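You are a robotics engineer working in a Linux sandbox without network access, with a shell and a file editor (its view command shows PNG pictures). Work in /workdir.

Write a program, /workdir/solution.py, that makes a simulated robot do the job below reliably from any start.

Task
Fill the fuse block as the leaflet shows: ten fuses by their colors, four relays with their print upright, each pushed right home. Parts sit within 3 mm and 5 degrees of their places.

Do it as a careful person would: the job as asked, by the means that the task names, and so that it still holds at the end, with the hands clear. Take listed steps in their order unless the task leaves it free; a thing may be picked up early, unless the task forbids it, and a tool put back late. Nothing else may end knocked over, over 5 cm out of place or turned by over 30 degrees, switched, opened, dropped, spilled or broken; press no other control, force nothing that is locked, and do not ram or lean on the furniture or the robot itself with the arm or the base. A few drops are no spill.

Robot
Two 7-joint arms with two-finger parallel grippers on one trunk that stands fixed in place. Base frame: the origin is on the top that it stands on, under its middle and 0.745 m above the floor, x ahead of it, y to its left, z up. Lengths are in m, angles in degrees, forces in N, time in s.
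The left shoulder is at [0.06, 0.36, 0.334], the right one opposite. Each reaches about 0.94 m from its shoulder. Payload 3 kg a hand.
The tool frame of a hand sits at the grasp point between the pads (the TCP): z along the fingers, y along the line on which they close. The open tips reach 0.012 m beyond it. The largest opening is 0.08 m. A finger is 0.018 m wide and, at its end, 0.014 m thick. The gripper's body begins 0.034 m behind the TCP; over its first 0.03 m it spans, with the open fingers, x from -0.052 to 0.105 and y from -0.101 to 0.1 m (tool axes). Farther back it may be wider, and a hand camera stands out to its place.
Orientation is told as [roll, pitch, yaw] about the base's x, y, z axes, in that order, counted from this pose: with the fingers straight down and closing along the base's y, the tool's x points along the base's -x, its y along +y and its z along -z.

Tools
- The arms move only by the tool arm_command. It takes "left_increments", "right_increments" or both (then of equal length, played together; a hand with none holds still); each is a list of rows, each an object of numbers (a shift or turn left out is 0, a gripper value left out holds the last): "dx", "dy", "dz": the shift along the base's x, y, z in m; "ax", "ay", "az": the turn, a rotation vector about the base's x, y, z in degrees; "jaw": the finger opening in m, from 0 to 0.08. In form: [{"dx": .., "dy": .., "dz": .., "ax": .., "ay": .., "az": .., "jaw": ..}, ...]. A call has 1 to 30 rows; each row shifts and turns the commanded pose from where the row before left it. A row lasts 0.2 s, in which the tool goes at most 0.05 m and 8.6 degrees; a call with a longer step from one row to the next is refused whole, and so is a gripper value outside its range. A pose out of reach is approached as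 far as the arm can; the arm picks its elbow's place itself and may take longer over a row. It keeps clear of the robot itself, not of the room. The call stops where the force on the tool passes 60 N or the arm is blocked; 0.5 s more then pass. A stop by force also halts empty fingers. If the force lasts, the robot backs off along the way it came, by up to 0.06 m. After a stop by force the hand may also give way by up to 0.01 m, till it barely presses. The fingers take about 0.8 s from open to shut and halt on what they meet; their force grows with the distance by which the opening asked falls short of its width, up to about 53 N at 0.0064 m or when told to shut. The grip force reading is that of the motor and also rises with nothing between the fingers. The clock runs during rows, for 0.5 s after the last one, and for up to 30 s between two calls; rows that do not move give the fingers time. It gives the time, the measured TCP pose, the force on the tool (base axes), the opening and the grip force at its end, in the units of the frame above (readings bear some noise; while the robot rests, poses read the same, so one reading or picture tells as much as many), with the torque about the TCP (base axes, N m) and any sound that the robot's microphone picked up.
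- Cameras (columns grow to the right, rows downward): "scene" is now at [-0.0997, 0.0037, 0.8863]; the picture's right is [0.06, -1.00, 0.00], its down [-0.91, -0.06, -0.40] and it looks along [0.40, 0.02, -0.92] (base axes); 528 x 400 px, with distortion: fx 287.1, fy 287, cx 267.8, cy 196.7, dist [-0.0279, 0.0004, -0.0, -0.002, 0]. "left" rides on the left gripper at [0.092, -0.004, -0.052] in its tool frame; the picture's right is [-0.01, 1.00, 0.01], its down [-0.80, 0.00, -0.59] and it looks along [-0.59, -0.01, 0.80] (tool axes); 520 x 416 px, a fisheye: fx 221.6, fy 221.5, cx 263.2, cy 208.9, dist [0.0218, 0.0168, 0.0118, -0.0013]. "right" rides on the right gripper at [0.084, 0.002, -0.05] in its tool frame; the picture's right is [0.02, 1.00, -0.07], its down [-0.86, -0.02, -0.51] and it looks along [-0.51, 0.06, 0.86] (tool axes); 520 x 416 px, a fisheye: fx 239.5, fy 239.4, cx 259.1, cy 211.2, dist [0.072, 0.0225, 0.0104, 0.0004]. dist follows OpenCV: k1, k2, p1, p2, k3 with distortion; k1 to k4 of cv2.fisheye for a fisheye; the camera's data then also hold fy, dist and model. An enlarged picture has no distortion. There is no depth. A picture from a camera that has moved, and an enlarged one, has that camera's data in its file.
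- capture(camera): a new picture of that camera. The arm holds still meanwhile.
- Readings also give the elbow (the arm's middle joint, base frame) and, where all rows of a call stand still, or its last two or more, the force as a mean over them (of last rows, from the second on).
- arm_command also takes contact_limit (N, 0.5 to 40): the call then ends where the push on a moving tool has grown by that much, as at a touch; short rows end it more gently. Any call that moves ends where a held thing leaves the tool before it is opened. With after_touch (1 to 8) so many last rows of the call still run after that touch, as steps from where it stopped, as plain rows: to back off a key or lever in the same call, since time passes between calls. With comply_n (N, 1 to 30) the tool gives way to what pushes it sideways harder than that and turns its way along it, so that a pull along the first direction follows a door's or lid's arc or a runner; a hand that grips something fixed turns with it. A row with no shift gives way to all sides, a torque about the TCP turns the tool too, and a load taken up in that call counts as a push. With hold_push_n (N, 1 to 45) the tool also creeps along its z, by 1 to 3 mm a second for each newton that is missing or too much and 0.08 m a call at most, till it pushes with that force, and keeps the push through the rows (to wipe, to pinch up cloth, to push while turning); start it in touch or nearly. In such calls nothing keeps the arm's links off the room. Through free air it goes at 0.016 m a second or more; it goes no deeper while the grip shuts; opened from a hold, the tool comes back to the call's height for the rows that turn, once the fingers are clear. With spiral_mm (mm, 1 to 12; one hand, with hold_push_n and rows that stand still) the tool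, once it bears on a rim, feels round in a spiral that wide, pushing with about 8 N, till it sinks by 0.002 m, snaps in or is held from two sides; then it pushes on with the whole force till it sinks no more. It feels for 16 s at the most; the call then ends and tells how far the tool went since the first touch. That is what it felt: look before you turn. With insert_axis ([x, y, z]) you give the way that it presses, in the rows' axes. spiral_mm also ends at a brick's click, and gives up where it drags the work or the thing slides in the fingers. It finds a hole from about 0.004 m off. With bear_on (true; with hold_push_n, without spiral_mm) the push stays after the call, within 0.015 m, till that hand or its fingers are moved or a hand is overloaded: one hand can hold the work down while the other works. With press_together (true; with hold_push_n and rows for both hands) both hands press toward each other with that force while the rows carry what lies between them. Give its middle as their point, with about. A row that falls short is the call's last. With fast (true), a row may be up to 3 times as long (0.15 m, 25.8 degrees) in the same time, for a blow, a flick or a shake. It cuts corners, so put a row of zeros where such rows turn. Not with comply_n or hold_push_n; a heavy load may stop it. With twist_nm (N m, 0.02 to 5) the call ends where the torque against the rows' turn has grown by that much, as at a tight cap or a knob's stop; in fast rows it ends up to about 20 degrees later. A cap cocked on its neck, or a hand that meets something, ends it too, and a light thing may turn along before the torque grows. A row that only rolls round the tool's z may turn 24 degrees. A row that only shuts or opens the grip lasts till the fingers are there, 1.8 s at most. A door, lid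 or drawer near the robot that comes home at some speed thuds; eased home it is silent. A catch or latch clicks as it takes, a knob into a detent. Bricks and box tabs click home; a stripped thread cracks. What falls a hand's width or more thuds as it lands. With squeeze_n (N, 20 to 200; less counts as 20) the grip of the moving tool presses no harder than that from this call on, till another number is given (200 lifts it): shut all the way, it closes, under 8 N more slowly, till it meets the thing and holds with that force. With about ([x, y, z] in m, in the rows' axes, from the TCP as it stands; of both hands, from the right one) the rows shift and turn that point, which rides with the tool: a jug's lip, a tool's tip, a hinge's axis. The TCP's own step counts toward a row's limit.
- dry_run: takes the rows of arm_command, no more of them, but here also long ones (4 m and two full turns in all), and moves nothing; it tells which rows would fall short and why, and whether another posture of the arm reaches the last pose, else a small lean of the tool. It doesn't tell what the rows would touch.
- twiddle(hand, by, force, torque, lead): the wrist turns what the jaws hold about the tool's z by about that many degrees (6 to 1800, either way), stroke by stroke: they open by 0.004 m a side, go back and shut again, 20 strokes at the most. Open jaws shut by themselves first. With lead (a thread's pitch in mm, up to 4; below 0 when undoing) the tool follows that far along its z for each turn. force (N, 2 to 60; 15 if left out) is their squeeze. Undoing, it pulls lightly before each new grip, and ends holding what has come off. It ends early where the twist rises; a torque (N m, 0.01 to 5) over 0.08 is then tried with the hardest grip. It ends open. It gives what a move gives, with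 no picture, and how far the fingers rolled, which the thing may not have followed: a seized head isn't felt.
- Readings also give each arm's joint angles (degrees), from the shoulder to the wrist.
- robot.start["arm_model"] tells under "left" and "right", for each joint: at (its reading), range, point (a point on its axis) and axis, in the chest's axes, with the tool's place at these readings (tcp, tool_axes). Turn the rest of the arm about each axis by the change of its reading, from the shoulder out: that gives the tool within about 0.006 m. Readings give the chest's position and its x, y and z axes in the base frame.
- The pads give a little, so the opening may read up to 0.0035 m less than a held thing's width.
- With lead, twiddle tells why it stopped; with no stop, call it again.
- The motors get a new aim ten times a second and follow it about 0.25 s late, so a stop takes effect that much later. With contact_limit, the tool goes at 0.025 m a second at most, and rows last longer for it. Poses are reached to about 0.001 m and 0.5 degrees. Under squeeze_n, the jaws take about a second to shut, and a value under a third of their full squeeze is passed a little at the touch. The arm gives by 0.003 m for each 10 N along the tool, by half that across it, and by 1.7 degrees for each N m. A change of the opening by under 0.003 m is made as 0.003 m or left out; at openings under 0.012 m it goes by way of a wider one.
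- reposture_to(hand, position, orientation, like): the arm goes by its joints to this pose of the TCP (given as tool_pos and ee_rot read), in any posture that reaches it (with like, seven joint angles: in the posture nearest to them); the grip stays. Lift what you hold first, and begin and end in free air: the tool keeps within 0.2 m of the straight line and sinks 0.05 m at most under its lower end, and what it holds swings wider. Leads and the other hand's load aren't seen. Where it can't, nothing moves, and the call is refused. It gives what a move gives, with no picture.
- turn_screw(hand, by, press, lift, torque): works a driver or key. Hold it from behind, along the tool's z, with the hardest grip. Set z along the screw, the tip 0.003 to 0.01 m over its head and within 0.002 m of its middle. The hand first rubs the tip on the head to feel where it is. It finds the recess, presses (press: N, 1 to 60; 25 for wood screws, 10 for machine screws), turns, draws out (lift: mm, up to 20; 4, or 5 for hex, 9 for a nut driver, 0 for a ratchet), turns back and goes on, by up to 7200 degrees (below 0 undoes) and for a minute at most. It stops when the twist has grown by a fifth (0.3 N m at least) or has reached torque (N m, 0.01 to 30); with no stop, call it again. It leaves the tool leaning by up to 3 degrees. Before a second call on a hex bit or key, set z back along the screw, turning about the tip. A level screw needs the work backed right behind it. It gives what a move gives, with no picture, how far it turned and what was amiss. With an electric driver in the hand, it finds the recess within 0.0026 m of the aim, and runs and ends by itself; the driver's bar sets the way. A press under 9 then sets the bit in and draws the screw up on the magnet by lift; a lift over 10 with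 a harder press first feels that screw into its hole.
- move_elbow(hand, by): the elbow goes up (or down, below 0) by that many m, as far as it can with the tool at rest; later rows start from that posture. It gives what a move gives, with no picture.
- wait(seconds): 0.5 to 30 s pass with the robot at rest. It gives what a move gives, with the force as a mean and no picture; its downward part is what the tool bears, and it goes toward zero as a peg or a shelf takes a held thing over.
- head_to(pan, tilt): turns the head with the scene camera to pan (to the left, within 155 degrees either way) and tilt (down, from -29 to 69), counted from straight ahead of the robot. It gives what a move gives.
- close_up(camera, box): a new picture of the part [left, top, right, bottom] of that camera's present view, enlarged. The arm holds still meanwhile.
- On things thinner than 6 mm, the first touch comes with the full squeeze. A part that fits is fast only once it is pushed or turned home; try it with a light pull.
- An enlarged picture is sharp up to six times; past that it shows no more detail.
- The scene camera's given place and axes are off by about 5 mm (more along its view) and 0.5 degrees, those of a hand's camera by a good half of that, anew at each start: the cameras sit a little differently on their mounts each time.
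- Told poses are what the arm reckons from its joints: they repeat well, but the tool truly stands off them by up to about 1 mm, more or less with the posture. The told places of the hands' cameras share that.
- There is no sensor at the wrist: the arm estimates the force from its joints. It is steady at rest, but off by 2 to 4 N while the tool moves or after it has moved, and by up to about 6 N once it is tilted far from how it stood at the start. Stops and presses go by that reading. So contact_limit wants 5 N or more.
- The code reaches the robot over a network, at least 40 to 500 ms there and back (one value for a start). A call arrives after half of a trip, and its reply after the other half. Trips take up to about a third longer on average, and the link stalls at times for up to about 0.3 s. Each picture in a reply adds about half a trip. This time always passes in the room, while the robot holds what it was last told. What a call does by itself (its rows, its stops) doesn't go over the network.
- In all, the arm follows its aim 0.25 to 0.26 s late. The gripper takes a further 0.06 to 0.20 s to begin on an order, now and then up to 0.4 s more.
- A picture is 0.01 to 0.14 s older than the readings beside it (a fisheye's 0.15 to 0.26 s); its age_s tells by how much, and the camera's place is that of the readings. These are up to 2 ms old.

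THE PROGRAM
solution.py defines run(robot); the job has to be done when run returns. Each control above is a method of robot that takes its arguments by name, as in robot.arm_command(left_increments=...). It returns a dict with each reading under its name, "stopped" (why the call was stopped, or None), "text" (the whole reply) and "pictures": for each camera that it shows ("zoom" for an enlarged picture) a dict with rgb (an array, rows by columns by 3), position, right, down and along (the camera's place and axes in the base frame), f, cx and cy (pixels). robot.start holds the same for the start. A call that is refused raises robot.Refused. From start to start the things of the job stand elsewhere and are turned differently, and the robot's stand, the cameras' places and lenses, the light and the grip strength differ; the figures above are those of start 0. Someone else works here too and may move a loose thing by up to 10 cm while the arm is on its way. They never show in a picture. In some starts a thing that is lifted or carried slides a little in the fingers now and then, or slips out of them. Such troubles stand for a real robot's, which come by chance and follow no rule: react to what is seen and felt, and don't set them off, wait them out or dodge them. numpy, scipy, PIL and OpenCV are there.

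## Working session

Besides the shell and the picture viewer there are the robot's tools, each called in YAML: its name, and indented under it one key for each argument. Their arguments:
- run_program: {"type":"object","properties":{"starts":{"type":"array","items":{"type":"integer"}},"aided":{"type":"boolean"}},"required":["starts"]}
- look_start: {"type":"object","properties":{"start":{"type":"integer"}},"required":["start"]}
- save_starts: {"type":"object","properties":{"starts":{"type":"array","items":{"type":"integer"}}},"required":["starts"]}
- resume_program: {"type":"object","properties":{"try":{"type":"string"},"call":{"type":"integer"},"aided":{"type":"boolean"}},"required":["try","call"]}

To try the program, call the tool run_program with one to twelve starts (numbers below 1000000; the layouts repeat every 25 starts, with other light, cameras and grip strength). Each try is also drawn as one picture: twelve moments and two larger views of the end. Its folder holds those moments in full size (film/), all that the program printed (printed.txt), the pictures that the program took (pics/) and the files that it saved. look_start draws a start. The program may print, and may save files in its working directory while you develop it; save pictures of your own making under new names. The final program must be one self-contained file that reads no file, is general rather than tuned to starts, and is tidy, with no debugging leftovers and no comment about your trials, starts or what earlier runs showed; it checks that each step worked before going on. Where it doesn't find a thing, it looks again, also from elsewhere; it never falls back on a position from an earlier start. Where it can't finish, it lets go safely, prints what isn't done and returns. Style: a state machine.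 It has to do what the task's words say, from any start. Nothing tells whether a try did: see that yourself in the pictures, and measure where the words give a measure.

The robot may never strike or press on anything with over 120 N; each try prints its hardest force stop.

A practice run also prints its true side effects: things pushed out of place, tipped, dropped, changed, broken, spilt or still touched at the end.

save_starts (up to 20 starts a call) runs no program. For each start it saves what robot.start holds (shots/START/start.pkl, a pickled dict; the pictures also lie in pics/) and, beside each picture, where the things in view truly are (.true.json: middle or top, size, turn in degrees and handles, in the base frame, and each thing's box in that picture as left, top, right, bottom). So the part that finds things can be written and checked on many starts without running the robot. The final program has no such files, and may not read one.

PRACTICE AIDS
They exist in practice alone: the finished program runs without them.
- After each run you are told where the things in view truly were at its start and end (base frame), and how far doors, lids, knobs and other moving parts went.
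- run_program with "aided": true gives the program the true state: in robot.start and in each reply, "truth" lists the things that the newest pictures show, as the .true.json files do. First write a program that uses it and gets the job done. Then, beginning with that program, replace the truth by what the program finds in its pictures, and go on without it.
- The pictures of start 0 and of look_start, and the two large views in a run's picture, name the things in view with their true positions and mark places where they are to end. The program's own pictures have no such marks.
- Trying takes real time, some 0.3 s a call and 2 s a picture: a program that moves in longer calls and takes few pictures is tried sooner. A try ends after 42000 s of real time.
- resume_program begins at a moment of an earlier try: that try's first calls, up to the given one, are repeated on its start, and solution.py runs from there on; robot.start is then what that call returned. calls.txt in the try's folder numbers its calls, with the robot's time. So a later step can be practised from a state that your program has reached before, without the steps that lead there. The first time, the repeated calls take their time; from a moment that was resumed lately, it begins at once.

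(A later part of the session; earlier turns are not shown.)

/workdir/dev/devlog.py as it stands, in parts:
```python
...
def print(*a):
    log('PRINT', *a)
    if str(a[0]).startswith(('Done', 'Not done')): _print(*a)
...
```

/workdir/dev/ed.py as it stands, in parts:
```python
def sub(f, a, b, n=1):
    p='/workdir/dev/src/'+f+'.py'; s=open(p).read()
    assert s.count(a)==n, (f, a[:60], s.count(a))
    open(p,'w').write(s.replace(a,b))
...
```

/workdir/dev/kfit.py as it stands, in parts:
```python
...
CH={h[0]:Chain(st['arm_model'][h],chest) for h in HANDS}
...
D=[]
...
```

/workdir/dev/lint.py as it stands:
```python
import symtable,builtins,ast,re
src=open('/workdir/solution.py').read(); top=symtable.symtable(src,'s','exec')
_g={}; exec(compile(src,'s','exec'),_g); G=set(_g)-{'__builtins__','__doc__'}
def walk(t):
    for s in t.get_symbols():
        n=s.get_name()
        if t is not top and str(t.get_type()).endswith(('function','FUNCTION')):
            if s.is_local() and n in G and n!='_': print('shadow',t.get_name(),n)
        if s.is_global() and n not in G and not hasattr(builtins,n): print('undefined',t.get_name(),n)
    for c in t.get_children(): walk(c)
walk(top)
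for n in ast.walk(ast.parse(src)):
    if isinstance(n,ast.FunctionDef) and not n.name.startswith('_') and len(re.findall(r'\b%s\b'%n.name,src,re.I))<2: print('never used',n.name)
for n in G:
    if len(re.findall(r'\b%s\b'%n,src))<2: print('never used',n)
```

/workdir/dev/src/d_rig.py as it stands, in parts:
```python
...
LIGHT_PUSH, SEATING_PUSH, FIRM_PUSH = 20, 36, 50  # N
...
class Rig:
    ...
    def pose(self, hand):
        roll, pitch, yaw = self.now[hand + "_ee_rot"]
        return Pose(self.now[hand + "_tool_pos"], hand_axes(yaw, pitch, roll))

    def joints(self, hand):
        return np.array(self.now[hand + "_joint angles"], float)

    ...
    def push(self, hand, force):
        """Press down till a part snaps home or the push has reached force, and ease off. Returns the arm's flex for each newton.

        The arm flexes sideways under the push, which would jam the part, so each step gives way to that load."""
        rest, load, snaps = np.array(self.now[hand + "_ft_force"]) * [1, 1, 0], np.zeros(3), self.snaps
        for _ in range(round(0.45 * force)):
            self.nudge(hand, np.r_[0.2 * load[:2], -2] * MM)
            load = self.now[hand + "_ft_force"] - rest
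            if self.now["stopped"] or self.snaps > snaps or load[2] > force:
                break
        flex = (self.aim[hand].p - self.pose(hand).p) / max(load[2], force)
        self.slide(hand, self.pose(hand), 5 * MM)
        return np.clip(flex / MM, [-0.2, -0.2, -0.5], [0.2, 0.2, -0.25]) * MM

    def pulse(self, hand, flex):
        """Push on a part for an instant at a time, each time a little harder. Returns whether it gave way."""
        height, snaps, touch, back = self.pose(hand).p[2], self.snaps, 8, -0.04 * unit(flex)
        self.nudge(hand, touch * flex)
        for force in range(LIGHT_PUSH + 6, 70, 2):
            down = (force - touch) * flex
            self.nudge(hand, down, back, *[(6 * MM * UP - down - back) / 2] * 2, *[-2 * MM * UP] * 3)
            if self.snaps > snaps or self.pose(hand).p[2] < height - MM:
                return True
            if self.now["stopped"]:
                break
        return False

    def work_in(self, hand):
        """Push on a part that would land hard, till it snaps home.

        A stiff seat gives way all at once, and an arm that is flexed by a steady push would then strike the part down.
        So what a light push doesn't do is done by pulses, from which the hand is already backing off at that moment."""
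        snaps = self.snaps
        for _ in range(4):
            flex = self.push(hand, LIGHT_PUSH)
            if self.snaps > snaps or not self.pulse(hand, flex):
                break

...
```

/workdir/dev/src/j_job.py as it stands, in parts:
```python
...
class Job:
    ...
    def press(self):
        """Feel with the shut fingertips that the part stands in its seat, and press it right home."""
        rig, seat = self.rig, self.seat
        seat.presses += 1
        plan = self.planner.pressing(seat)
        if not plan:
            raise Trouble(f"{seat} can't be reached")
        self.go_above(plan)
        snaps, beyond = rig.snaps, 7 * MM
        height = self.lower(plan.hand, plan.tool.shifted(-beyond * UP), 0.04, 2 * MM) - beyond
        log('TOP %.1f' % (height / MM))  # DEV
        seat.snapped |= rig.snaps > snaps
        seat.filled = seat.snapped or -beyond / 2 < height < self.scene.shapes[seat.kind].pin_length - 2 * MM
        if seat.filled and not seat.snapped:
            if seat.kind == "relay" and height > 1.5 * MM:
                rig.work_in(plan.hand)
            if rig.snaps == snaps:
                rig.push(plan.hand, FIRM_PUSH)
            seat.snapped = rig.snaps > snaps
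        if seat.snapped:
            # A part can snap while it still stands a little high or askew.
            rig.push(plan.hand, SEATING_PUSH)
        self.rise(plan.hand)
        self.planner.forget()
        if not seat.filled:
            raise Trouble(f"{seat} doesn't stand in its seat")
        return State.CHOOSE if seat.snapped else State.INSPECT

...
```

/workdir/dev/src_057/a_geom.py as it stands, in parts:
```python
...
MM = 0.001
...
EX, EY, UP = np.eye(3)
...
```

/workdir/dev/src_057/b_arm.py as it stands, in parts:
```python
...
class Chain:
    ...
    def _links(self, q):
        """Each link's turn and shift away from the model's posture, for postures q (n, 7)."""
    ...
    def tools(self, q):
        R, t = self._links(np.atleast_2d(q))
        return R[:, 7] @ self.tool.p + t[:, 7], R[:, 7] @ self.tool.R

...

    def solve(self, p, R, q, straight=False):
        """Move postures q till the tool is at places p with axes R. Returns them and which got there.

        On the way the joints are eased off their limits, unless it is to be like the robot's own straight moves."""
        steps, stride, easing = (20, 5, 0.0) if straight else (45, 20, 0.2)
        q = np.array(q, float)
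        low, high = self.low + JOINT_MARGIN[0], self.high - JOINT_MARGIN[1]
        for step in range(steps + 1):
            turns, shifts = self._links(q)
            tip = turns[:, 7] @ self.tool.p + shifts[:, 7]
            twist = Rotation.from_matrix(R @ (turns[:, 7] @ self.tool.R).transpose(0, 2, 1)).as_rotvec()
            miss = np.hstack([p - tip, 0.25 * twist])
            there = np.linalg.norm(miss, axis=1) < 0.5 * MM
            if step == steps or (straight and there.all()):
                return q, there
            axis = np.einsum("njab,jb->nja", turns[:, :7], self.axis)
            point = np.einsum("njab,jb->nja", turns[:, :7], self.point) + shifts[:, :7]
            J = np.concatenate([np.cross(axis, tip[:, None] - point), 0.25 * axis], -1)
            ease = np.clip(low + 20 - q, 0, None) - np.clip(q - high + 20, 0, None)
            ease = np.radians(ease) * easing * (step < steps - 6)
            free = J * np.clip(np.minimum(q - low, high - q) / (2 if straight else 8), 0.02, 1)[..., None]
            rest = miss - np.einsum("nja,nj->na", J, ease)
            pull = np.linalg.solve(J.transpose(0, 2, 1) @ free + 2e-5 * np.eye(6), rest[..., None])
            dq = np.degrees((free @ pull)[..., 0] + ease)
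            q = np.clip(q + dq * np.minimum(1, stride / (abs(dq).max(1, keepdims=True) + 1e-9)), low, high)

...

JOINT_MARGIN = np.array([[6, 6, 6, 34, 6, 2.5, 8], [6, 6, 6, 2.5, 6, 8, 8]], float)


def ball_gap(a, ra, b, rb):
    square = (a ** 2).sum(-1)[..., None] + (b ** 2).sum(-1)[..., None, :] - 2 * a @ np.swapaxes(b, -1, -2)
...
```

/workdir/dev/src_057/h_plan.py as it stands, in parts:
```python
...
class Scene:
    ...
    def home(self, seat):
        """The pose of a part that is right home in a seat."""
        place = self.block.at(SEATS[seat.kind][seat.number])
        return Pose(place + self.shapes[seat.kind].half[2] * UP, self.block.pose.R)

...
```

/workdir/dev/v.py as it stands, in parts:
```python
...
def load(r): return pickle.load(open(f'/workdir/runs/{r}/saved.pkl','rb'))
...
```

```bash
cd /workdir; grep -n "limit at" runs/061_start5001/log.txt | cut -c1-220; n=$(grep -n "#947 " runs/061_start5001/log.txt | head -1 | cut -d: -f1); sed -n "$((n-45)),$((n+14))p" runs/061_start5001/log.txt | cut -c1-200
```

```text
1079:   #848 1572.6 arm_c r [0.3618, -0.5376, 0.0611] [-0.3, 0.2, 96.5] 0.0 [-2.2, 0.2, -0.4] [-32, 7, 1, 164, -1, 7, -125]  heard: snap | stopped in row 3 (right hand): the force on the tool passed its limit at 60 N 
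1220:   #955 1753.6 arm_c r [0.3564, -0.496, 0.0607] [0.1, -0.1, -83.6] 0.0 [1.2, -0.5, 6.5] [-29, 5, 4, 168, -4, 6, 62]  heard: snap | stopped in row 2 (right hand): the force on the tool passed its limit at 136 N 
1447:   #1130 2037.8 arm_c r [0.3592, -0.5168, 0.0609] [-0.5, 0.5, 96.2] 0.0 [-1.0, 1.5, 7.3] [-29, 6, 1, 166, -2, 6, -122]  heard: snap | stopped in row 3 (right hand): the force on the tool passed its limit at 108 N 
1651:   #1288 2316.4 arm_c r [0.3472, -0.4124, 0.0608] [-0.1, 0.1, 96.3] 0.0004 [0.5, 0.0, 1.7] [25, 23, -47, 148, -130, -22, 17]  heard: snap | stopped in row 3 (right hand): the force on the tool passed its limit at 60
1722:   #1341 2405.9 arm_c r [0.3635, -0.5583, 0.0614] [0.2, -0.3, -83.6] 0.0 [-0.6, -0.6, 0.0] [-31, 8, -1, 161, 1, 9, 49]  heard: snap | stopped in row 3 (right hand): the force on the tool passed its limit at 61 N 
   #915 1687.1 arm_c r [0.3036, -0.2841, 0.0274] [0.0, 12.0, -96.9] 0.04 [-1.8, -0.5, 1.1] [-28, 24, 23, 153, -148, -5, -122]  
   #916 1688.7 arm_c r [0.3035, -0.284, 0.0274] [0.0, 12.0, -96.9] 0.027 [-1.6, -0.3, 1.1] [-28, 23, 23, 153, -148, -5, -122]  
   #917 1690.9 arm_c r [0.303, -0.2833, 0.1251] [0.0, 12.0, -96.9] 0.027 [-1.5, 1.2, -1.0] [-18, 2, 17, 155, -151, -23, -111]  
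   #918 1691.9 arm_c r [0.3081, -0.2815, 0.125] [-0.1, 12.0, -96.9] 0.027 [-1.0, -0.8, 0.3] [-18, 3, 17, 154, -151, -23, -109]  
   #919 close_up right [162, 199, 340, 370] wall 1691 cpu 150
  GRIP 0.64 [-1.7  0.2  0.8] [ 0.2  2.7 -0.4] *
  GRIP 0.64 [-2.   0.2  1. ] [ 0.2  3.1 -0.3] 
  GRIP 0.36 [-1.7  0.5  6.2] [ 0.7 47.5  0.8] 
== INSERT fuse 7 from the left
   REFUSED reposture_to reposture_to was refused: it found no way there; nothing moved {'position': [0.464, -0.382, 0.148], 'orientation': [-20.934, 6.828, 85.944], 'like': [-21.346, -3.22, 8.233, 160
   #920 1695.3 repos r [0.4108, -0.2853, 0.137] [-9.3, 19.1, 174.8] 0.027 [-0.6, 0.2, -0.2] [-18, 0, 11, 156, -111, -10, -69] dq 2 
   REFUSED reposture_to reposture_to was refused: it found no way there; nothing moved {'position': [0.464, -0.382, 0.148], 'orientation': [-20.934, 6.828, 85.944], 'like': [-21.346, -3.22, 8.233, 160
   #921 1697.3 repos r [0.4492, -0.3263, 0.1444] [-17.4, 15.1, 129.4] 0.027 [0.9, 0.5, -0.8] [-19, -1, 9, 158, -88, -4, -52] dq 1 
   #922 1698.8 repos r [0.4647, -0.382, 0.1481] [-20.9, 6.8, 86.0] 0.027 [0.1, 0.2, -1.3] [-20, -3, 7, 160, -68, 2, -32] dq 1 
   #923 1702.0 repos r [0.3559, -0.494, 0.1258] [0.0, 9.2, -83.7] 0.027 [-0.8, -0.5, -0.1] [-24, -9, -1, 166, 15, 29, 44] dq 0 
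   #924 dry every row is in reach
   #925 1703.3 arm_c r [0.3559, -0.494, 0.1257] [0.0, 9.2, -84.2] 0.027 [-0.5, 0.9, 0.1] [-24, -9, -1, 166, 15, 29, 44]  
   #926 1704.7 arm_c r [0.3562, -0.4944, 0.0921] [0.0, 9.2, -84.2] 0.027 [-1.4, 1.1, -0.1] [-22, -1, -1, 165, 21, 22, 40]  
   #927 close_up right [164, 201, 339, 369] wall 1703 cpu 151
  GRIP 0.65 [ 1.6  0.2 -0.6] [ 0.6 -1.6  0.7] *
  GRIP 0.65 [ 1.6  0.1 -0.6] [ 0.3 -1.6  0.1] 
  GRIP 0.64 [ 1.5  0.2 -0.6] [ 0.1 -1.5  0.1] 
   #928 1707.6 arm_c r [0.3563, -0.495, 0.0632] [0.8, 10.6, -83.5] 0.027 [-0.8, -1.1, 0.2] [-22, 5, 0, 163, 32, 18, 29]  
   #929 1709.5 arm_c r [0.3564, -0.4953, 0.0585] [0.9, 10.6, -83.5] 0.027 [-0.5, 0.6, 0.4] [-22, 6, 0, 163, 33, 17, 28]  stopped in row 5 (right hand): TOUCH; the commanded pose now lies on the row's 
   #930 1716.2 arm_c r [0.3553, -0.4958, 0.0582] [1.8, 11.4, -83.2] 0.027 [-1.1, 1.7, 2.8] [-23, 6, 0, 163, 37, 17, 24]  the right went: [-0.0011, -0.0006, 0.0002] | stopped in row 1 (right hand): it 
ENTERED 3.0
   #931 1717.6 arm_c r [0.3554, -0.4957, 0.0571] [1.8, 11.4, -83.2] 0.027 [-2.4, 2.2, 7.7] [-23, 6, 0, 162, 37, 17, 24]  
   #932 1719.0 arm_c r [0.3556, -0.4958, 0.0567] [1.8, 11.5, -83.2] 0.027 [-3.0, 2.7, 11.2] [-23, 7, 1, 162, 37, 17, 24]  
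   #933 1720.5 arm_c r [0.3554, -0.4957, 0.0544] [1.9, 11.4, -83.3] 0.027 [-0.8, 1.3, 8.5] [-23, 7, 1, 162, 38, 17, 23]  
   #934 1721.8 arm_c r [0.3554, -0.4957, 0.054] [1.9, 11.4, -83.2] 0.027 [-1.4, 2.5, 14.5] [-23, 7, 1, 162, 38, 17, 23]  
   #935 1723.3 arm_c r [0.3554, -0.4959, 0.0535] [1.9, 11.4, -83.2] 0.027 [-2.2, 3.3, 18.8] [-23, 7, 1, 162, 39, 17, 23]  
   #936 1724.7 arm_c r [0.3555, -0.4959, 0.053] [1.9, 11.4, -83.2] 0.027 [-3.6, 4.1, 24.4] [-23, 8, 1, 162, 39, 17, 22]  
   #937 1725.9 arm_c r [0.3556, -0.4959, 0.053] [1.8, 11.4, -83.3] 0.027 [-1.9, 1.4, 3.4] [-23, 7, 1, 162, 38, 17, 23]  
INSERTED False [ 0.5 -0.1 -3.9]
   #938 1727.4 arm_c r [0.3558, -0.4959, 0.0531] [1.3, 11.5, -83.4] 0.027 [-9.1, 0.6, 6.4] [-23, 7, 0, 162, 37, 17, 24]  
   #939 1728.9 arm_c r [0.3551, -0.496, 0.0535] [2.3, 11.4, -83.1] 0.027 [5.5, 3.6, 2.3] [-24, 7, 1, 162, 40, 17, 21]  
   #940 1730.3 arm_c r [0.3553, -0.4959, 0.0536] [1.8, 11.4, -83.3] 0.027 [-3.7, 1.3, 7.5] [-23, 7, 1, 162, 38, 17, 23]  
PLAY 0.7
   #941 1732.2 arm_c r [0.3553, -0.4959, 0.0536] [1.8, 11.4, -83.3] 0.0338 [-2.5, 0.2, 0.2] [-23, 7, 1, 162, 38, 17, 23]  
   #942 1734.0 arm_c r [0.3551, -0.4963, 0.1263] [1.8, 11.3, -83.3] 0.0338 [-1.7, 0.8, 0.1] [-24, -9, -1, 165, 20, 30, 38]  
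== PRESS fuse 7 from the left
   #943 1735.5 repos r [0.357, -0.4966, 0.1241] [0.0, -0.1, -83.6] 0.0338 [-1.0, 0.7, -0.2] [-29, -10, 5, 169, 2, 21, 57] dq 3 
   #944 dry every row is in reach
   #945 1737.2 arm_c r [0.3569, -0.4965, 0.1239] [0.0, 0.0, -83.6] 0.0 [-1.2, 0.7, -0.4] [-29, -10, 5, 169, 2, 21, 57]  
   #946 1738.4 arm_c r [0.3565, -0.496, 0.0945] [0.0, 0.0, -83.6] 0.0 [-2.3, 0.6, 0.7] [-30, -3, 6, 169, 1, 14, 58]  
   #947 1742.6 arm_c r [0.3572, -0.4962, 0.0667] [-0.1, 0.0, -83.6] 0.0 [-0.8, -0.1, 0.9] [-30, 4, 5, 168, -3, 7, 61]  stopped in row 17 (right hand): TOUCH; the commanded pose now lies on the row's l
TOP 5.4
   #948 1744.0 arm_c r [0.357, -0.4961, 0.0667] [0.1, -0.1, -83.6] 0.0 [-0.4, -0.4, 6.1] [-30, 4, 4, 168, -3, 7, 61]  
   #949 1745.4 arm_c r [0.3572, -0.4963, 0.0666] [-0.1, 0.0, -83.6] 0.0 [-3.9, 0.2, 12.7] [-30, 4, 4, 168, -3, 7, 61]  
   #950 1746.9 arm_c r [0.3572, -0.4964, 0.0666] [0.0, -0.1, -83.6] 0.0 [-3.3, 0.5, 18.2] [-30, 4, 4, 168, -3, 7, 61]  
   #951 1748.3 arm_c r [0.3572, -0.4961, 0.0661] [0.1, -0.2, -83.6] 0.0 [-3.2, 0.8, 22.7] [-30, 4, 4, 168, -3, 7, 61]  
   #952 1749.7 arm_c r [0.3573, -0.4961, 0.0657] [0.2, -0.2, -83.6] 0.0 [-4.3, 0.3, 26.8] [-30, 4, 4, 168, -3, 7, 61]  
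   #953 1751.1 arm_c r [0.3569, -0.4965, 0.0651] [0.4, -0.2, -83.6] 0.0 [-2.1, 1.8, 32.2] [-30, 4, 5, 168, -3, 6, 61]  
   #954 1752.5 arm_c r [0.357, -0.4962, 0.0647] [0.3, -0.3, -83.6] 0.0 [-3.7, 0.4, 35.9] [-30, 4, 4, 168, -4, 6, 61]  
   #955 1753.6 arm_c r [0.3564, -0.496, 0.0607] [0.1, -0.1, -83.6] 0.0 [1.2, -0.5, 6.5] [-29, 5, 4, 168, -4, 6, 62]  heard: snap | stopped in row 2 (right hand): the force on the tool passed its limit
   #956 1754.6 arm_c r [0.3564, -0.4962, 0.0609] [0.3, -0.2, -83.7] 0.0004 [-2.2, 2.1, 5.4] [-29, 5, 3, 168, -4, 5, 62]  
   #957 1756.1 arm_c r [0.3564, -0.4962, 0.0608] [0.2, -0.2, -83.6] 0.0004 [-4.0, 2.7, 11.7] [-29, 5, 3, 168, -4, 5, 62]  
   #958 1757.5 arm_c r [0.3563, -0.4961, 0.0608] [0.3, -0.3, -83.6] 0.0004 [-3.2, 2.8, 16.7] [-29, 5, 3, 168, -4, 5, 62]  
   #959 1758.8 arm_c r [0.3564, -0.4961, 0.0607] [0.3, -0.3, -83.6] 0.0004 [-4.4, 3.3, 22.4] [-29, 5, 3, 168, -4, 5, 62]  
   #960 1760.3 arm_c r [0.3564, -0.4958, 0.0607] [0.4, -0.5, -83.7] 0.0004 [-5.7, 0.7, 27.7] [-29, 5, 3, 168, -5, 5, 63]  
```

```bash
cd /workdir/dev; cat pz.py; python pz.py 060_start4023 | cut -c1-420; python kfit.py
```

```text
"""z/force trace of the PRESS states with pulses: pz.py <run>"""
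import re,sys
out=[];cur=None;pt=0
for l in open(f'/workdir/runs/{sys.argv[1]}/log.txt'):
    if l.startswith('=='):
        cur=[l.split()[2]] if l.startswith('== PRESS') else None; on=False
        if cur: out.append(cur)
    if cur and l.startswith('TOP'): on=True; cur.append(l.strip()+' '+last)
    m=re.match(r'\s+#(\d+) (\S+) (\S+) (\w) (\[.*?\]) (\[.*?\]) (\S+) (\[.*?\]) (\[.*?\])(.*)',l)
    if m:
        p,f,t=eval(m[5]),eval(m[8]),float(m[2]); s=re.search(r'limit at (\d+)',m[10]); last='#%s %s %.1f:'%(m[1],m[4],p[2]*1e3)
        if cur and on: cur.append('%s%.1f/%.0f%s%s'%('^'*(t-pt>2.25),p[2]*1e3,f[2],'S'*('snap' in m[10]),'!'+s[1] if s else ''))
        pt=t
for c in out:
    if any('^' in x or '!' in x for x in c[:-1]): print(*c[:-1])
relay TOP 4.9 #266 r 72.0: 71.9/4 71.9/9 71.9/15 71.5/19 71.2/23 71.3/-2 71.3/6 ^71.2/10 ^71.1/10 ^71.1/9 ^69.4/5 69.4/12 69.3/18 67.7/17S 67.8/0 67.7/6 67.7/12 67.6/17 67.2/21 67.1/24 67.1/30 67.1/35 67.1/40 67.1/45 67.1/50 67.1/1
fuse TOP 4.7 #522 l 68.1: 68.0/5 67.9/9 67.8/14 67.7/19 67.6/23 67.8/3 67.8/8 ^67.8/8 ^67.8/8 ^67.8/8 ^67.7/9 ^67.7/9 ^67.7/9 ^67.5/7 ^67.5/8 ^67.4/9 ^67.3/10 ^67.0/10 ^66.8/6 ^66.8/6 ^66.3/6 66.3/9 66.3/12 66.0/18 65.9/22 65.9/1 65.9/8 ^65.9/9 ^65.5/9 ^65.4/9 ^65.3/5 ^64.6/6 64.6/10 64.5/12 64.5/16 64.4/20 62.7/22S 62.8/0 62.8/2 62.7/9 62.7/11 62.6/16 62.6/20 62.6/24 62.6/28 62.6/32 62.6/37 62.6/40 62.6/44 62.5/48 6
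fuse TOP 4.6 #625 l 68.0: 67.9/4 67.7/7 67.5/12 67.5/15 67.4/18 67.4/22 67.5/1 67.5/8 ^67.5/10 ^67.6/8 ^67.6/8 ^67.2/10 ^67.2/8 ^67.2/7 ^67.2/8 ^67.4/9 ^67.3/7 ^67.2/7 ^67.1/7 ^67.0/7 ^66.9/6 ^66.9/6 ^66.5/4 ^65.0/2S 63.2/2 63.1/6 63.1/10 62.9/14 62.8/17 62.8/21 64.3/0 62.8/3 62.8/6 62.7/10 62.8/14 62.6/18 62.6/22 62.6/26 62.5/29 62.4/34 62.4/37 62.4/41 62.4/45 63.3/-1
fuse TOP 5.3 #844 l 68.7: 68.7/5 68.8/9 68.7/12 68.7/15 68.7/19 68.4/22 68.5/1 68.4/9 ^68.6/9 ^68.7/9 ^68.4/8 ^68.5/10 ^68.5/9 ^68.5/10 ^68.5/12 ^68.5/10 ^68.5/10 ^68.3/11 ^68.2/11 ^68.2/12 ^68.1/10 ^68.0/12 ^67.9/11 ^68.0/9 ^68.1/10 ^68.0/10 ^67.9/11 ^68.1/8 ^67.9/12 68.2/5!62 68.2/8 68.1/11 68.1/14 68.0/18 68.0/21 67.8/25 67.7/26 67.5/28 67.3/32 66.6/35 62.5/33S 62.7/6 124.5/-1
fuse TOP 5.1 #921 l 68.5: 68.5/4 68.5/8 68.5/12 68.1/16 67.9/18 67.5/22 67.7/1 67.7/9 ^67.9/8 ^67.9/10 ^67.8/8 ^67.8/10 ^67.9/10 ^68.0/11 ^68.0/11 ^67.9/10 ^64.6/4 64.6/9 64.5/12 64.1/16 62.8/15S 63.0/2 63.0/6 62.9/8 62.9/14 62.6/19 62.6/21 62.5/25 62.5/29 62.5/33 62.4/36 62.4/40 62.4/44 62.4/48 62.6/1
fuse TOP 5.6 #1009 l 69.0: 68.9/4 68.6/8 68.6/13 68.5/16 68.5/18 68.2/22 68.4/1 68.4/9 ^68.3/10 ^68.3/9 ^68.2/8 ^68.2/10 ^68.2/10 ^68.1/8 ^68.4/10 ^68.3/10 ^68.2/10 ^68.1/12 ^68.1/9 ^68.0/9 ^67.9/8 ^67.6/8 ^67.5/8 ^67.3/8 67.3/12 67.3/17 67.2/20 67.4/1 67.4/8 ^67.5/9 ^67.5/10 ^67.5/9 ^67.6/8 ^67.6/11 ^67.6/8 ^67.6/11 ^67.5/7 ^67.6/9 ^67.7/8 ^67.6/11 ^67.6/9 ^67.6/6 ^67.3/11 ^67.3/11 ^67.3/9 ^67.2/10 ^67.1/8 ^67.2/10 
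fuse TOP 5.4 #1104 l 68.8: 68.8/5 68.7/10 68.7/13 68.3/17 68.1/19 67.7/23 67.8/0 67.8/8 ^67.7/12 ^67.8/11 ^67.8/11 ^67.8/10 ^67.8/11 ^67.7/8 ^67.5/9 ^67.5/9 ^67.4/8 ^67.3/8 ^67.2/9 ^67.1/8 ^67.0/6 ^66.8/6 ^66.5/6 66.5/11 66.5/15 66.5/19 66.5/24 66.6/1 66.6/6 ^66.7/10 ^66.8/8 ^66.8/9 ^67.1/8 ^67.1/9 ^67.1/10 ^67.1/9 ^67.1/9 ^67.2/8 ^67.2/8 ^67.2/10 ^67.3/10 ^67.2/6 ^67.2/8 ^67.1/9 ^67.0/8 ^66.0/6 62.5/1S!82 62.4/6 62.
fuse TOP 5.1 #1245 l 68.5: 68.5/4 68.5/8 68.5/12 68.4/15 68.4/18 68.1/22 68.1/1 68.0/8 ^68.1/10 ^68.1/10 ^68.1/9 ^68.1/8 ^68.1/8 ^68.1/7 ^68.1/10 ^68.0/10 ^67.9/7 ^67.7/6 ^67.7/7 ^67.6/6 ^67.4/6 ^67.4/8 ^67.3/7 ^67.2/6 ^67.2/8 ^67.1/5 ^67.0/7 67.0/11 67.0/15 67.0/19 67.0/22 66.9/-1 66.8/6 ^67.1/12 ^67.1/7 ^67.1/7 ^67.1/10 ^67.0/9 ^67.1/10 ^67.1/9 ^67.1/7 ^67.1/8 ^67.1/10 ^67.2/9 ^67.1/7 ^67.1/10 ^67.0/6 ^66.9/8 ^66.8
fuse TOP 5.6 #1486 l 69.0: 68.9/3 68.9/8 68.6/12 68.2/14 67.9/17 67.5/20 68.1/1 67.9/6 ^67.9/12 ^67.6/12 ^67.9/8 ^67.9/10 ^67.8/7 ^67.8/9 ^67.9/9 ^67.9/9 ^67.6/9 ^64.3/2 64.3/5 64.2/11S 64.2/2 64.2/6 64.1/10 64.1/14 63.8/17 62.7/18 62.6/22 62.5/25 62.5/28 62.5/32 62.4/36 62.4/39 62.4/42 62.4/47 62.5/3
fuse TOP 5.7 #1622 l 69.1: 69.0/6 69.0/10 68.9/14 68.5/18 68.4/20 68.5/3 68.4/10 ^68.4/9 ^68.3/10 ^68.1/7 ^68.1/10 ^68.0/6 ^68.0/8 ^68.0/9 ^67.4/7 67.4/11 67.4/16 67.4/20 67.4/4 67.5/11 ^67.5/11 ^67.5/10 ^67.6/10 ^67.6/8 ^67.5/10 ^67.6/9 ^67.5/10 ^67.6/9 ^67.5/7 ^67.5/8 ^67.5/6 ^67.4/7 ^67.3/9 ^67.2/8 ^67.2/8 ^67.1/8 ^66.9/8 ^66.8/7 ^64.2/1S 63.8/4 63.7/7 63.7/11 63.7/15 63.6/20 62.7/22 62.7/2 62.6/4 62.6/9 62.6/14 6
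fuse TOP 5.6 #1719 r 69.0: 68.8/8 68.7/12 67.9/21 68.1/1 68.1/9 ^67.7/9 ^67.6/6 ^67.7/7 ^67.8/8 ^67.7/4 ^67.7/6 ^67.7/7 ^67.7/7 ^67.7/8 ^67.7/6 ^67.7/4 ^67.7/4 ^67.7/7 ^66.4/1 65.5/5 65.5/13 64.7/18 62.7/18S 63.8/0 62.5/3 62.5/12 62.3/21 62.2/29 62.2/38 62.2/47 62.6/-1 124.7/-3
stiffness [100000.   1671.   1967.   4053. 100000.   1641.] [0.   0.27] resid [0.5481 0.5227 0.9405]
0 60 19 lean 0.28+-0.02 Frad -3.5 tan -0.00+-0.02 model [ 0.27 -0.   13.42] [0.01 0.   1.67]
0 115 61 lean 0.27+-0.03 Frad -3.6 tan 0.00+-0.02 model [ 0.29  0.   11.13] [0.   0.   0.59]
0 135 45 lean 0.27+-0.02 Frad -3.8 tan 0.01+-0.02 model [0.29 0.   9.78] [0.   0.01 0.4 ]
0 150 38 lean 0.24+-0.04 Frad -3.3 tan 0.00+-0.03 model [0.28 0.   8.83] [0.   0.02 0.32]
1 135 3 lean 0.05+-0.04 Frad -0.4 tan -0.01+-0.03 model [ 0.15 -0.02  9.53] [0.01 0.05 0.25]
1 150 2 lean 0.04+-0.04 Frad -1.3 tan 0.01+-0.00 model [0.12 0.06 9.86] [0.  0.  0.5]
```

```bash
cd /workdir/dev; cp -r src src_061; cat ed.py; cat build.sh; python - <<'E'
from ed import *
sub('b_arm','''    def solve(self, p, R, q, straight=False):''','''    def _joint_axes(self, turns, shifts):
        """Each joint's direction, and a point on it."""
        return (np.einsum("njab,jb->nja", turns[:, :7], self.axis),
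                np.einsum("njab,jb->nja", turns[:, :7], self.point) + shifts[:, :7])

    def flex(self, q):
        """From the tool to where it must be aimed, in posture q, to push straight down with one newton."""
        axis, point = self._joint_axes(*self._links(q[None]))
        lever = np.cross(axis[0], self.tools(q)[0] - point[0])
        return -lever.T @ (JOINT_GIVE * lever[:, 2]) - HAND_GIVE * UP

    def solve(self, p, R, q, straight=False):''')
sub('b_arm','''            axis = np.einsum("njab,jb->nja", turns[:, :7], self.axis)
            point = np.einsum("njab,jb->nja", turns[:, :7], self.point) + shifts[:, :7]
''','''            axis, point = self._joint_axes(turns, shifts)
''')
sub('b_arm','''[6, 6, 6, 2.5, 6, 8, 8]], float)
''','''[6, 6, 6, 2.5, 6, 8, 8]], float)
JOINT_GIVE = np.array([0, 0.6, 0.5, 0.25, 0, 0.6, 0]) / 1000  # radians for each N m
HAND_GIVE = 0.27 * MM  # for each N
''')
sub('d_rig','''and ease off. Returns the arm's flex for each newton.''','''and ease off.''')
sub('d_rig','''        flex = (self.aim[hand].p - self.pose(hand).p) / max(load[2], force)
''','')
sub('d_rig','''        return np.clip(flex / MM, [-0.2, -0.2, -0.5], [0.2, 0.2, -0.25]) * MM
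''','')
sub('d_rig','''    def pulse(self, hand, flex):''','''    def pulse(self, hand):''')
sub('d_rig','''        height, snaps, touch, back =''','''        flex = self.chain[hand].flex(self.joints(hand))
        height, snaps, touch, back =''')
sub('d_rig','''Push on a part that would land hard, till it snaps home.''','''Push on a part till it snaps home, without letting it land hard.''')
sub('d_rig','''        for _ in range(4):
            flex = self.push(hand, LIGHT_PUSH)
            if self.snaps > snaps or not self.pulse(hand, flex):''','''        for _ in range(7):
            self.push(hand, LIGHT_PUSH)
            if self.snaps > snaps or not self.pulse(hand):''')
sub('j_job','''if seat.kind == "relay" and height > 1.5 * MM:''','''if height > 1.5 * MM:''')
E
./build.sh | grep -v "undefined top"; cat > /tmp/k.py <<'E'
exec(open('kfit.py').read())
E=np.array([(fl-CH[h].flex(np.array(q,float))*F[2]) for h,q,fl,F,_ in D]); print(E.mean(0),E.std(0))
for h,q,fl,F,n in D[::25]: print(n,h,q,(fl/F[2]).round(2),(CH[h].flex(np.array(q,float))*1e3).round(2))
E
cp /tmp/k.py k2.py; python k2.py | tail -22; grep -n "" ../runs/061_start5001/calls.txt | sed -n 3,6p
```

```text
def sub(f, a, b, n=1):
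    p='/workdir/dev/src/'+f+'.py'; s=open(p).read()
    assert s.count(a)==n, (f, a[:60], s.count(a))
    open(p,'w').write(s.replace(a,b))
def block(f, a, b, new):
    p='/workdir/dev/src/'+f+'.py'; s=open(p).read()
    assert s.count(a)==1, (f,a,s.count(a))
    i=s.index(a); j=s.index(b,i+len(a)) if b else len(s)
    open(p,'w').write(s[:i]+new+s[j:])
#!/bin/sh
# dev build (with logging) or "final"
cd /workdir/dev
if [ "$1" = final ]; then cat src/*.py | grep -v '# DEV$' > ../solution.py; else cat src/*.py devlog.py $1 > ../solution.py; fi
python -m py_compile ../solution.py
python lint.py
stiffness [100000.   1671.   1967.   4053. 100000.   1641.] [0.   0.27] resid [0.5481 0.5227 0.9405]
0 60 19 lean 0.28+-0.02 Frad -3.5 tan -0.00+-0.02 model [ 0.27 -0.   13.42] [0.01 0.   1.67]
0 115 61 lean 0.27+-0.03 Frad -3.6 tan 0.00+-0.02 model [ 0.29  0.   11.13] [0.   0.   0.59]
0 135 45 lean 0.27+-0.02 Frad -3.8 tan 0.01+-0.02 model [0.29 0.   9.78] [0.   0.01 0.4 ]
0 150 38 lean 0.24+-0.04 Frad -3.3 tan 0.00+-0.03 model [0.28 0.   8.83] [0.   0.02 0.32]
1 135 3 lean 0.05+-0.04 Frad -0.4 tan -0.01+-0.03 model [ 0.15 -0.02  9.53] [0.01 0.05 0.25]
1 150 2 lean 0.04+-0.04 Frad -1.3 tan 0.01+-0.00 model [0.12 0.06 9.86] [0.  0.  0.5]
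[ -1.8656   1.9148 -14.6506] [1.0782 2.8788 5.4307]
start2001 r [-9, 5, 4, 166, -3, 8, -7] [-0.09 -0.01 -0.31] [-0.1   0.01 -0.36]
start2014 l [58, 19, -2, 137, 2, 22, 60] [-0.05  0.04 -0.39] [-0.07  0.11 -0.46]
start4011 l [71, 32, -7, 116, 7, 31, 53] [-0.05  0.14 -0.54] [-0.06  0.13 -0.52]
start4023 l [68, 33, -7, 114, 8, 31, 52] [-0.05  0.11 -0.51] [-0.07  0.13 -0.54]
start4002 r [-46, 21, 45, 146, 137, -23, -141] [-0.01  0.   -0.27] [-0.04  0.03 -0.32]
start4023 l [66, 36, 0, 108, 0, 35, -24] [ 0.05  0.09 -0.51] [-0.06  0.14 -0.56]
start5001 r [29, 23, -48, 149, -127, -22, 17] [-0.   -0.01 -0.28] [-0.05 -0.01 -0.32]
start5005 l [48, 18, 2, 139, -1, 21, -32] [-0.04  0.08 -0.38] [-0.08  0.1  -0.45]
start5006 l [57, 23, 6, 134, -6, 21, -14] [-0.06  0.1  -0.44] [-0.06  0.12 -0.46]
start5007 l [68, 34, 0, 112, 0, 33, -26] [-0.11  0.12 -0.6 ] [-0.06  0.14 -0.54]
start5009 r [53, 13, 3, 150, -3, 14, -27] [-0.07 -0.09 -0.43] [-0.07 -0.1  -0.41]
start5012 l [56, 22, 2, 133, -2, 22, -30] [-0.04  0.09 -0.46] [-0.07  0.11 -0.47]
start5014 r [41, 8, 0, 157, 0, 13, 35] [-0.07 -0.05 -0.4 ] [-0.08 -0.07 -0.39]
3:3 4.8 s arm_command
4:4 5.8 s arm_command
5:5 8.2 s reposture_to
6:6 10.6 s reposture_to
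```

run_program:
  starts: [5001,4023]

```text
start 5001: the program ran to its end; ended at 2844 s after 1544 calls; force stops 0; side effects: none; picture: runs/062_start5001/film.png
truly, at the start (base frame, m): maxi fuse middle [0.222, -0.238, -0.006], turned -30.0 degrees; maxi fuse middle [0.289, -0.11, -0.006], turned 177.0 degrees; maxi fuse middle [0.364, -0.291, 0.012], turned 173.0 degrees; maxi fuse middle [0.367, -0.267, 0.012], turned -7.0 degrees; maxi fuse middle [0.302, -0.283, 0.012], turned 173.0 degrees; maxi fuse middle [0.501, -0.221, -0.006], turned -169.0 degrees; maxi fuse middle [0.509, -0.123, -0.006], turned -142.0 degrees; maxi fuse middle [0.444, -0.18, -0.006], turned 124.0 degrees; maxi fuse middle [0.308, -0.236, 0.012], turned 172.0 degrees; maxi fuse middle [0.305, -0.26, 0.012], turned -2.0 degrees; cube relay middle [0.225, -0.524, 0.004], turned 3.0 degrees; cube relay middle [0.22, -0.688, 0.004], turned -168.0 degrees; cube relay middle [0.305, -0.626, 0.004], turned -127.0 degrees; cube relay middle [0.398, -0.752, 0.004], turned -23.0 degrees; outlet nut middle [0.51, -0.035, -0.004], turned -59.0 degrees; leaflet middle [0.615, -0.532, 0.122], turned -99.0 degrees
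truly, at the end (base frame, m): 
Done: all fuses and relays are right home.

start 4023: the program ran to its end; ended at 2940 s after 1816 calls; force stops 5, the hardest at 177 N; side effects: none; picture: runs/062_start4023/film.png
truly, at the start (base frame, m): maxi fuse middle [0.242, 0.148, -0.005], turned 33.0 degrees; maxi fuse middle [0.13, 0.057, -0.005], turned -111.0 degrees; maxi fuse middle [0.212, 0.001, -0.005], turned 40.0 degrees; maxi fuse middle [0.363, -0.028, 0.013], turned -3.0 degrees; maxi fuse middle [0.233, -0.156, -0.005], turned 58.0 degrees; maxi fuse middle [0.301, 0.0, 0.013], turned 176.0 degrees; maxi fuse middle [0.402, 0.154, -0.005], turned 58.0 degrees; maxi fuse middle [0.483, -0.013, -0.005], turned 179.0 degrees; maxi fuse middle [0.365, -0.004, 0.013], turned 176.0 degrees; maxi fuse middle [0.37, 0.068, 0.013], turned 176.0 degrees; cube relay middle [0.292, -0.345, 0.004], turned 112.0 degrees; cube relay middle [0.28, -0.454, 0.016], turned 161.0 degrees; cube relay middle [0.448, -0.388, 0.004], turned -159.0 degrees; cube relay middle [0.503, -0.418, 0.004], turned -89.0 degrees; leaflet middle [0.618, -0.158, 0.124], turned -96.0 degrees; outlet nut middle [0.487, 0.169, -0.004], turned -83.0 degrees
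truly, at the end (base frame, m): maxi fuse middle [0.302, -0.266, 0.034], turned 178.0 degrees; maxi fuse middle [0.309, -0.118, 0.034], turned 178.0 degrees; maxi fuse middle [0.306, -0.181, 0.034], turned 178.0 degrees; maxi fuse middle [0.304, -0.224, 0.034], turned -2.0 degrees; maxi fuse middle [0.307, -0.16, 0.034], turned -2.0 degrees; maxi fuse middle [0.31, -0.096, 0.034], turned 178.0 degrees; maxi fuse middle [0.303, -0.245, 0.034], turned 178.0 degrees; maxi fuse middle [0.464, 0.367, -0.005], turned -16.0 degrees; maxi fuse middle [0.302, -0.287, 0.034], turned 178.0 degrees; maxi fuse middle [0.308, -0.139, 0.034], turned 178.0 degrees; cube relay middle [0.36, -0.221, 0.037], turned -2.0 degrees; cube relay middle [0.358, -0.275, 0.037], turned -2.0 degrees; cube relay middle [0.365, -0.113, 0.037], turned -3.0 degrees; cube relay middle [0.362, -0.167, 0.037], turned -3.0 degrees; scrap dish middle [0.333, 0.638, 0.007], turned -41.0 degrees; relay holder middle [0.315, -0.44, 0.0], turned -110.0 degrees
Not done: fuse 6 from the left
```

```bash
cd /workdir; cat runs/062_start4023/printed.txt | head -40; grep -n "limit at\|TROUBLE" runs/062_start4023/log.txt | cut -c1-260; cd dev; python pz.py 062_start4023 | cut -c1-900
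```

```text
Not done: fuse 6 from the left
1563:   #1261 1972.4 arm_c l [0.211, 0.0321, 0.0052] [0.8, -0.8, -0.1] 0.0323 [0.9, 2.3, 9.4] [67, 21, -2, 158, -7, 0, 71]  stopped in row 12 (left hand): the force on the tool passed its limit at 60 N 
1581:   #1279 2001.3 arm_c l [0.211, 0.0315, 0.0058] [0.5, -1.0, 0.0] 0.0326 [2.8, -0.1, 1.8] [67, 21, -3, 158, -7, 0, 71]  stopped in row 12 (left hand): the force on the tool passed its limit at 60 N 
1587:   #1285 2010.7 arm_c l [0.2109, 0.0317, 0.0059] [0.5, -1.0, 0.0] 0.0323 [1.5, 0.1, 0.5] [67, 21, -3, 158, -6, 0, 71]  stopped in row 12 (left hand): the force on the tool passed its limit at 60 N 
1593:   #1291 2020.4 arm_c l [0.2109, 0.0321, 0.0054] [0.5, -0.9, 0.0] 0.0323 [4.1, -0.5, 2.3] [67, 21, -2, 158, -6, 0, 71]  stopped in row 12 (left hand): the force on the tool passed its limit at 60 N 
1595:TROUBLE LAY the fuse clings to the fingers
2040:   #1637 2675.9 arm_c l [0.4897, 0.3408, 0.0112] [0.6, 0.2, 22.1] 0.0801 [2.0, 1.0, 2.9] [3, 24, 0, 147, -1, 8, 26]  stopped in row 9 (left hand): the force on the tool passed its limit at 177 N 
relay TOP 5.9 #266 r 72.2: 71.9/6 71.8/11 71.8/16 71.5/21 71.7/0 71.5/7 ^71.5/10 ^71.1/8 ^71.1/11 ^70.9/10 ^69.5/2 69.5/8 69.5/12 68.4/15S 68.5/-0 68.5/5 68.4/11 68.4/16 67.1/18 67.0/25 67.0/30 67.0/36 67.0/40 67.1/1
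fuse TOP 6.3 #511 l 68.9: 68.9/4 68.8/8 69.0/14 68.6/18 68.3/20 67.8/24 67.8/1 67.7/9 ^67.7/10 ^67.8/8 ^67.7/9 ^67.7/8 ^67.6/10 ^67.5/7 ^67.5/8 ^67.3/8 ^67.1/6 ^67.1/7 ^66.9/5 ^66.8/6 ^66.6/7 66.4/10 66.4/14 66.5/18 66.4/23 67.2/0 66.5/7 ^66.5/9 ^66.5/7 ^66.4/9 ^66.4/9 ^66.1/5 66.1/10 66.5/12 66.5/16 66.5/21 66.9/-1 66.1/3 ^66.1/5 ^66.1/6 ^66.1/6 ^66.0/6 ^66.0/7 ^66.0/7 ^66.1/8 ^65.4/5 65.4/9 65.4/14 65.4/18 65.3/22 65.9/0 65.1/6 ^65.2/8 ^65.2/5 ^65.2/6 ^65.0/7 ^64.9/6 ^64.8/8 64.7/12 65.0/16 64.9/20 64.5/23 65.3/0 64.6/3 ^64.7/9 ^64.6/6 ^64.6/6 ^64.5/6 ^64.4/7 ^64.3/7 ^64.1/8 64.2/12 64.2/16S 65.0/2 64.0/2 64.0/6 64.0/11 63.9/16 63.8/18 63.9/23 63.8/27 62.6/29 62.5/34 62.5/38 63.5/3
fuse TOP 4.9 #648 l 67.5: 67.5/8 67.4/12 67.4/16 67.4/18 67.4/22 67.5/3 67.5/10 ^67.5/10 ^67.5/11 ^67.5/10 ^67.7/8 ^67.6/9 ^67.5/9 ^67.3/10 ^67.3/10 ^66.9/9 ^66.6/12 ^62.8/1S 62.6/5 62.5/10 62.5/14 62.5/18 62.4/21 62.4/5 62.4/10 62.4/13 62.4/16 62.4/18 62.3/23 62.3/28 62.3/30 62.3/34 62.3/38 62.6/5
fuse TOP 6.7 #772 l 69.3: 69.3/6 69.2/10 69.2/13 68.9/14 68.8/17 68.4/19 68.4/24 68.5/0 68.3/7 ^68.0/10 ^68.0/7 ^67.9/9 ^67.8/9 ^67.7/8 ^67.7/8 ^67.7/8 ^68.0/10 ^68.0/10 ^68.1/8 ^68.1/7 ^67.9/7 ^64.2/4 64.2/8 64.4/12 64.4/15 64.3/18 62.6/18S 62.7/3 62.6/5 62.6/9 62.6/12 62.6/16 62.6/20 62.6/22 62.5/26 62.5/30 62.5/31 62.5/35 62.4/39 62.8/2 124.9/-1
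fuse TOP 5.9 #862 l 68.5: 68.5/6 68.5/10 68.4/14 68.4/18 68.3/22 68.4/0 68.3/8 ^68.1/9 ^68.1/11 ^68.1/9 ^68.0/9 ^68.0/9 ^67.9/6 ^67.7/12 ^67.4/8 ^67.4/6 ^67.3/6 67.3/10 67.3/14 67.3/19 67.3/22 67.4/-1 67.4/8 ^67.3/11 ^67.3/10 ^67.4/11 ^67.4/11 ^67.5/10 ^67.3/10 ^67.5/9 ^67.4/10 ^67.1/11 ^67.1/9 ^67.0/10 ^66.9/7 ^66.3/8 66.3/12 66.6/16 66.6/20 66.6/24 66.5/1 66.4/10 ^66.5/9 ^66.5/10 ^66.5/11 ^66.5/10 ^66.5/9 ^66.6/8 ^66.5/10 ^64.7/7 64.6/12 64.6/15 64.6/19 64.6/24 64.5/2 64.4/9 ^64.3/10 ^64.0/8 ^63.7/9S 63.6/12 63.7/16 63.6/21 63.7/1 63.5/6 63.4/10 63.4/14 63.4/18 63.3/23 62.8/26 62.7/29 62.7/34 62.6/37 62.7/0
fuse TOP 5.8 #970 l 68.4: 68.4/6 68.4/10 68.3/13 68.3/16 68.0/18 67.7/22 67.7/2 67.6/9 ^67.9/9 ^67.9/10 ^67.9/10 ^67.8/9 ^67.7/10 ^67.7/9 ^67.7/10 ^67.7/9 ^63.7/2S 63.6/6 63.6/7 63.5/10 63.5/14 62.8/17 62.7/21 63.7/1 62.9/3 62.8/7 62.8/10 62.8/15 62.8/18 62.8/22 62.7/25 62.7/29 62.7/32 62.7/36 62.7/40 63.2/1
fuse TOP 6.0 #1067 l 68.6: 68.6/5 68.6/9 68.5/14 68.3/18 68.0/22 68.2/-1 68.1/10 ^68.1/10 ^68.0/9 ^68.0/10 ^67.9/7 ^67.9/8 ^67.6/9 ^67.6/8 ^67.4/9 ^67.5/10 ^66.7/5 67.0/10 67.0/14 66.9/19 66.9/24 66.9/0 66.9/9 ^66.8/9 ^66.9/10 ^67.2/7 ^67.3/11 ^67.4/11 ^67.4/9 ^67.4/10 ^67.3/10 ^67.3/10 ^67.0/8 ^67.0/5 ^66.6/10 ^66.6/8 ^64.2/2S 64.1/5 64.1/9 64.0/14 64.0/18 62.8/20 63.6/1 62.6/3 62.6/6 62.5/10 62.5/14 62.5/19 62.4/23 62.4/27 62.4/32 62.4/36 62.3/40 63.0/2
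fuse TOP 5.3 #1174 l 67.9: 67.9/4 67.9/8 67.9/11 67.8/13 67.9/17 67.8/21 67.9/-0 67.9/7 ^67.9/8 ^67.8/8 ^67.7/8 ^67.6/9 ^67.4/9 ^67.3/9 ^67.3/6 ^67.1/5 ^67.1/8 ^67.0/7 ^67.0/5 ^66.9/8 ^65.5/2 65.6/6 65.5/9 65.3/15 65.3/17 65.2/21 65.3/1 65.3/9 ^65.3/8 ^65.2/8 ^65.0/8 ^64.8/6 ^64.4/6 ^63.3/5S 63.4/9 63.4/12 63.4/16 63.3/20 63.4/23 64.0/-0 63.3/1 63.3/5 63.2/9 63.2/12 63.1/17 62.9/20 62.8/24 62.5/27 62.5/31 62.4/32 62.4/36 62.3/40 62.6/-0 125.6/-1
fuse TOP 6.5 #1691 l 69.1: 69.0/6 69.0/10 68.7/13 68.6/16 68.2/19 67.7/24 68.2/1 68.1/8 ^68.3/9 ^68.3/10 ^68.0/10 ^68.1/12 ^68.0/10 ^68.0/11 ^68.0/11 ^67.9/12 ^68.0/9 ^64.7/3 64.7/8 64.7/13 64.6/14 63.1/18S 63.1/1 63.1/6 63.1/10 63.1/13 63.0/17 62.6/20 62.8/22 62.7/26 62.7/30 62.4/33 62.4/37 62.6/1
fuse TOP 5.9 #1764 r 68.5: 68.5/9 68.4/16 67.8/22 67.8/0 67.8/8 ^67.7/10 ^67.3/8 ^67.2/9 ^67.1/7 ^67.0/5 ^66.9/4 ^66.8/9 ^66.8/7 ^66.3/4 66.3/12 66.2/20 66.2/-0 66.2/7 ^65.3/6 ^65.2/6 ^64.4/5 64.4/14 63.5/18S 63.4/1 63.3/10 63.3/18 62.6/25 62.5/32 62.5/41 62.7/7 124.3/-2
```

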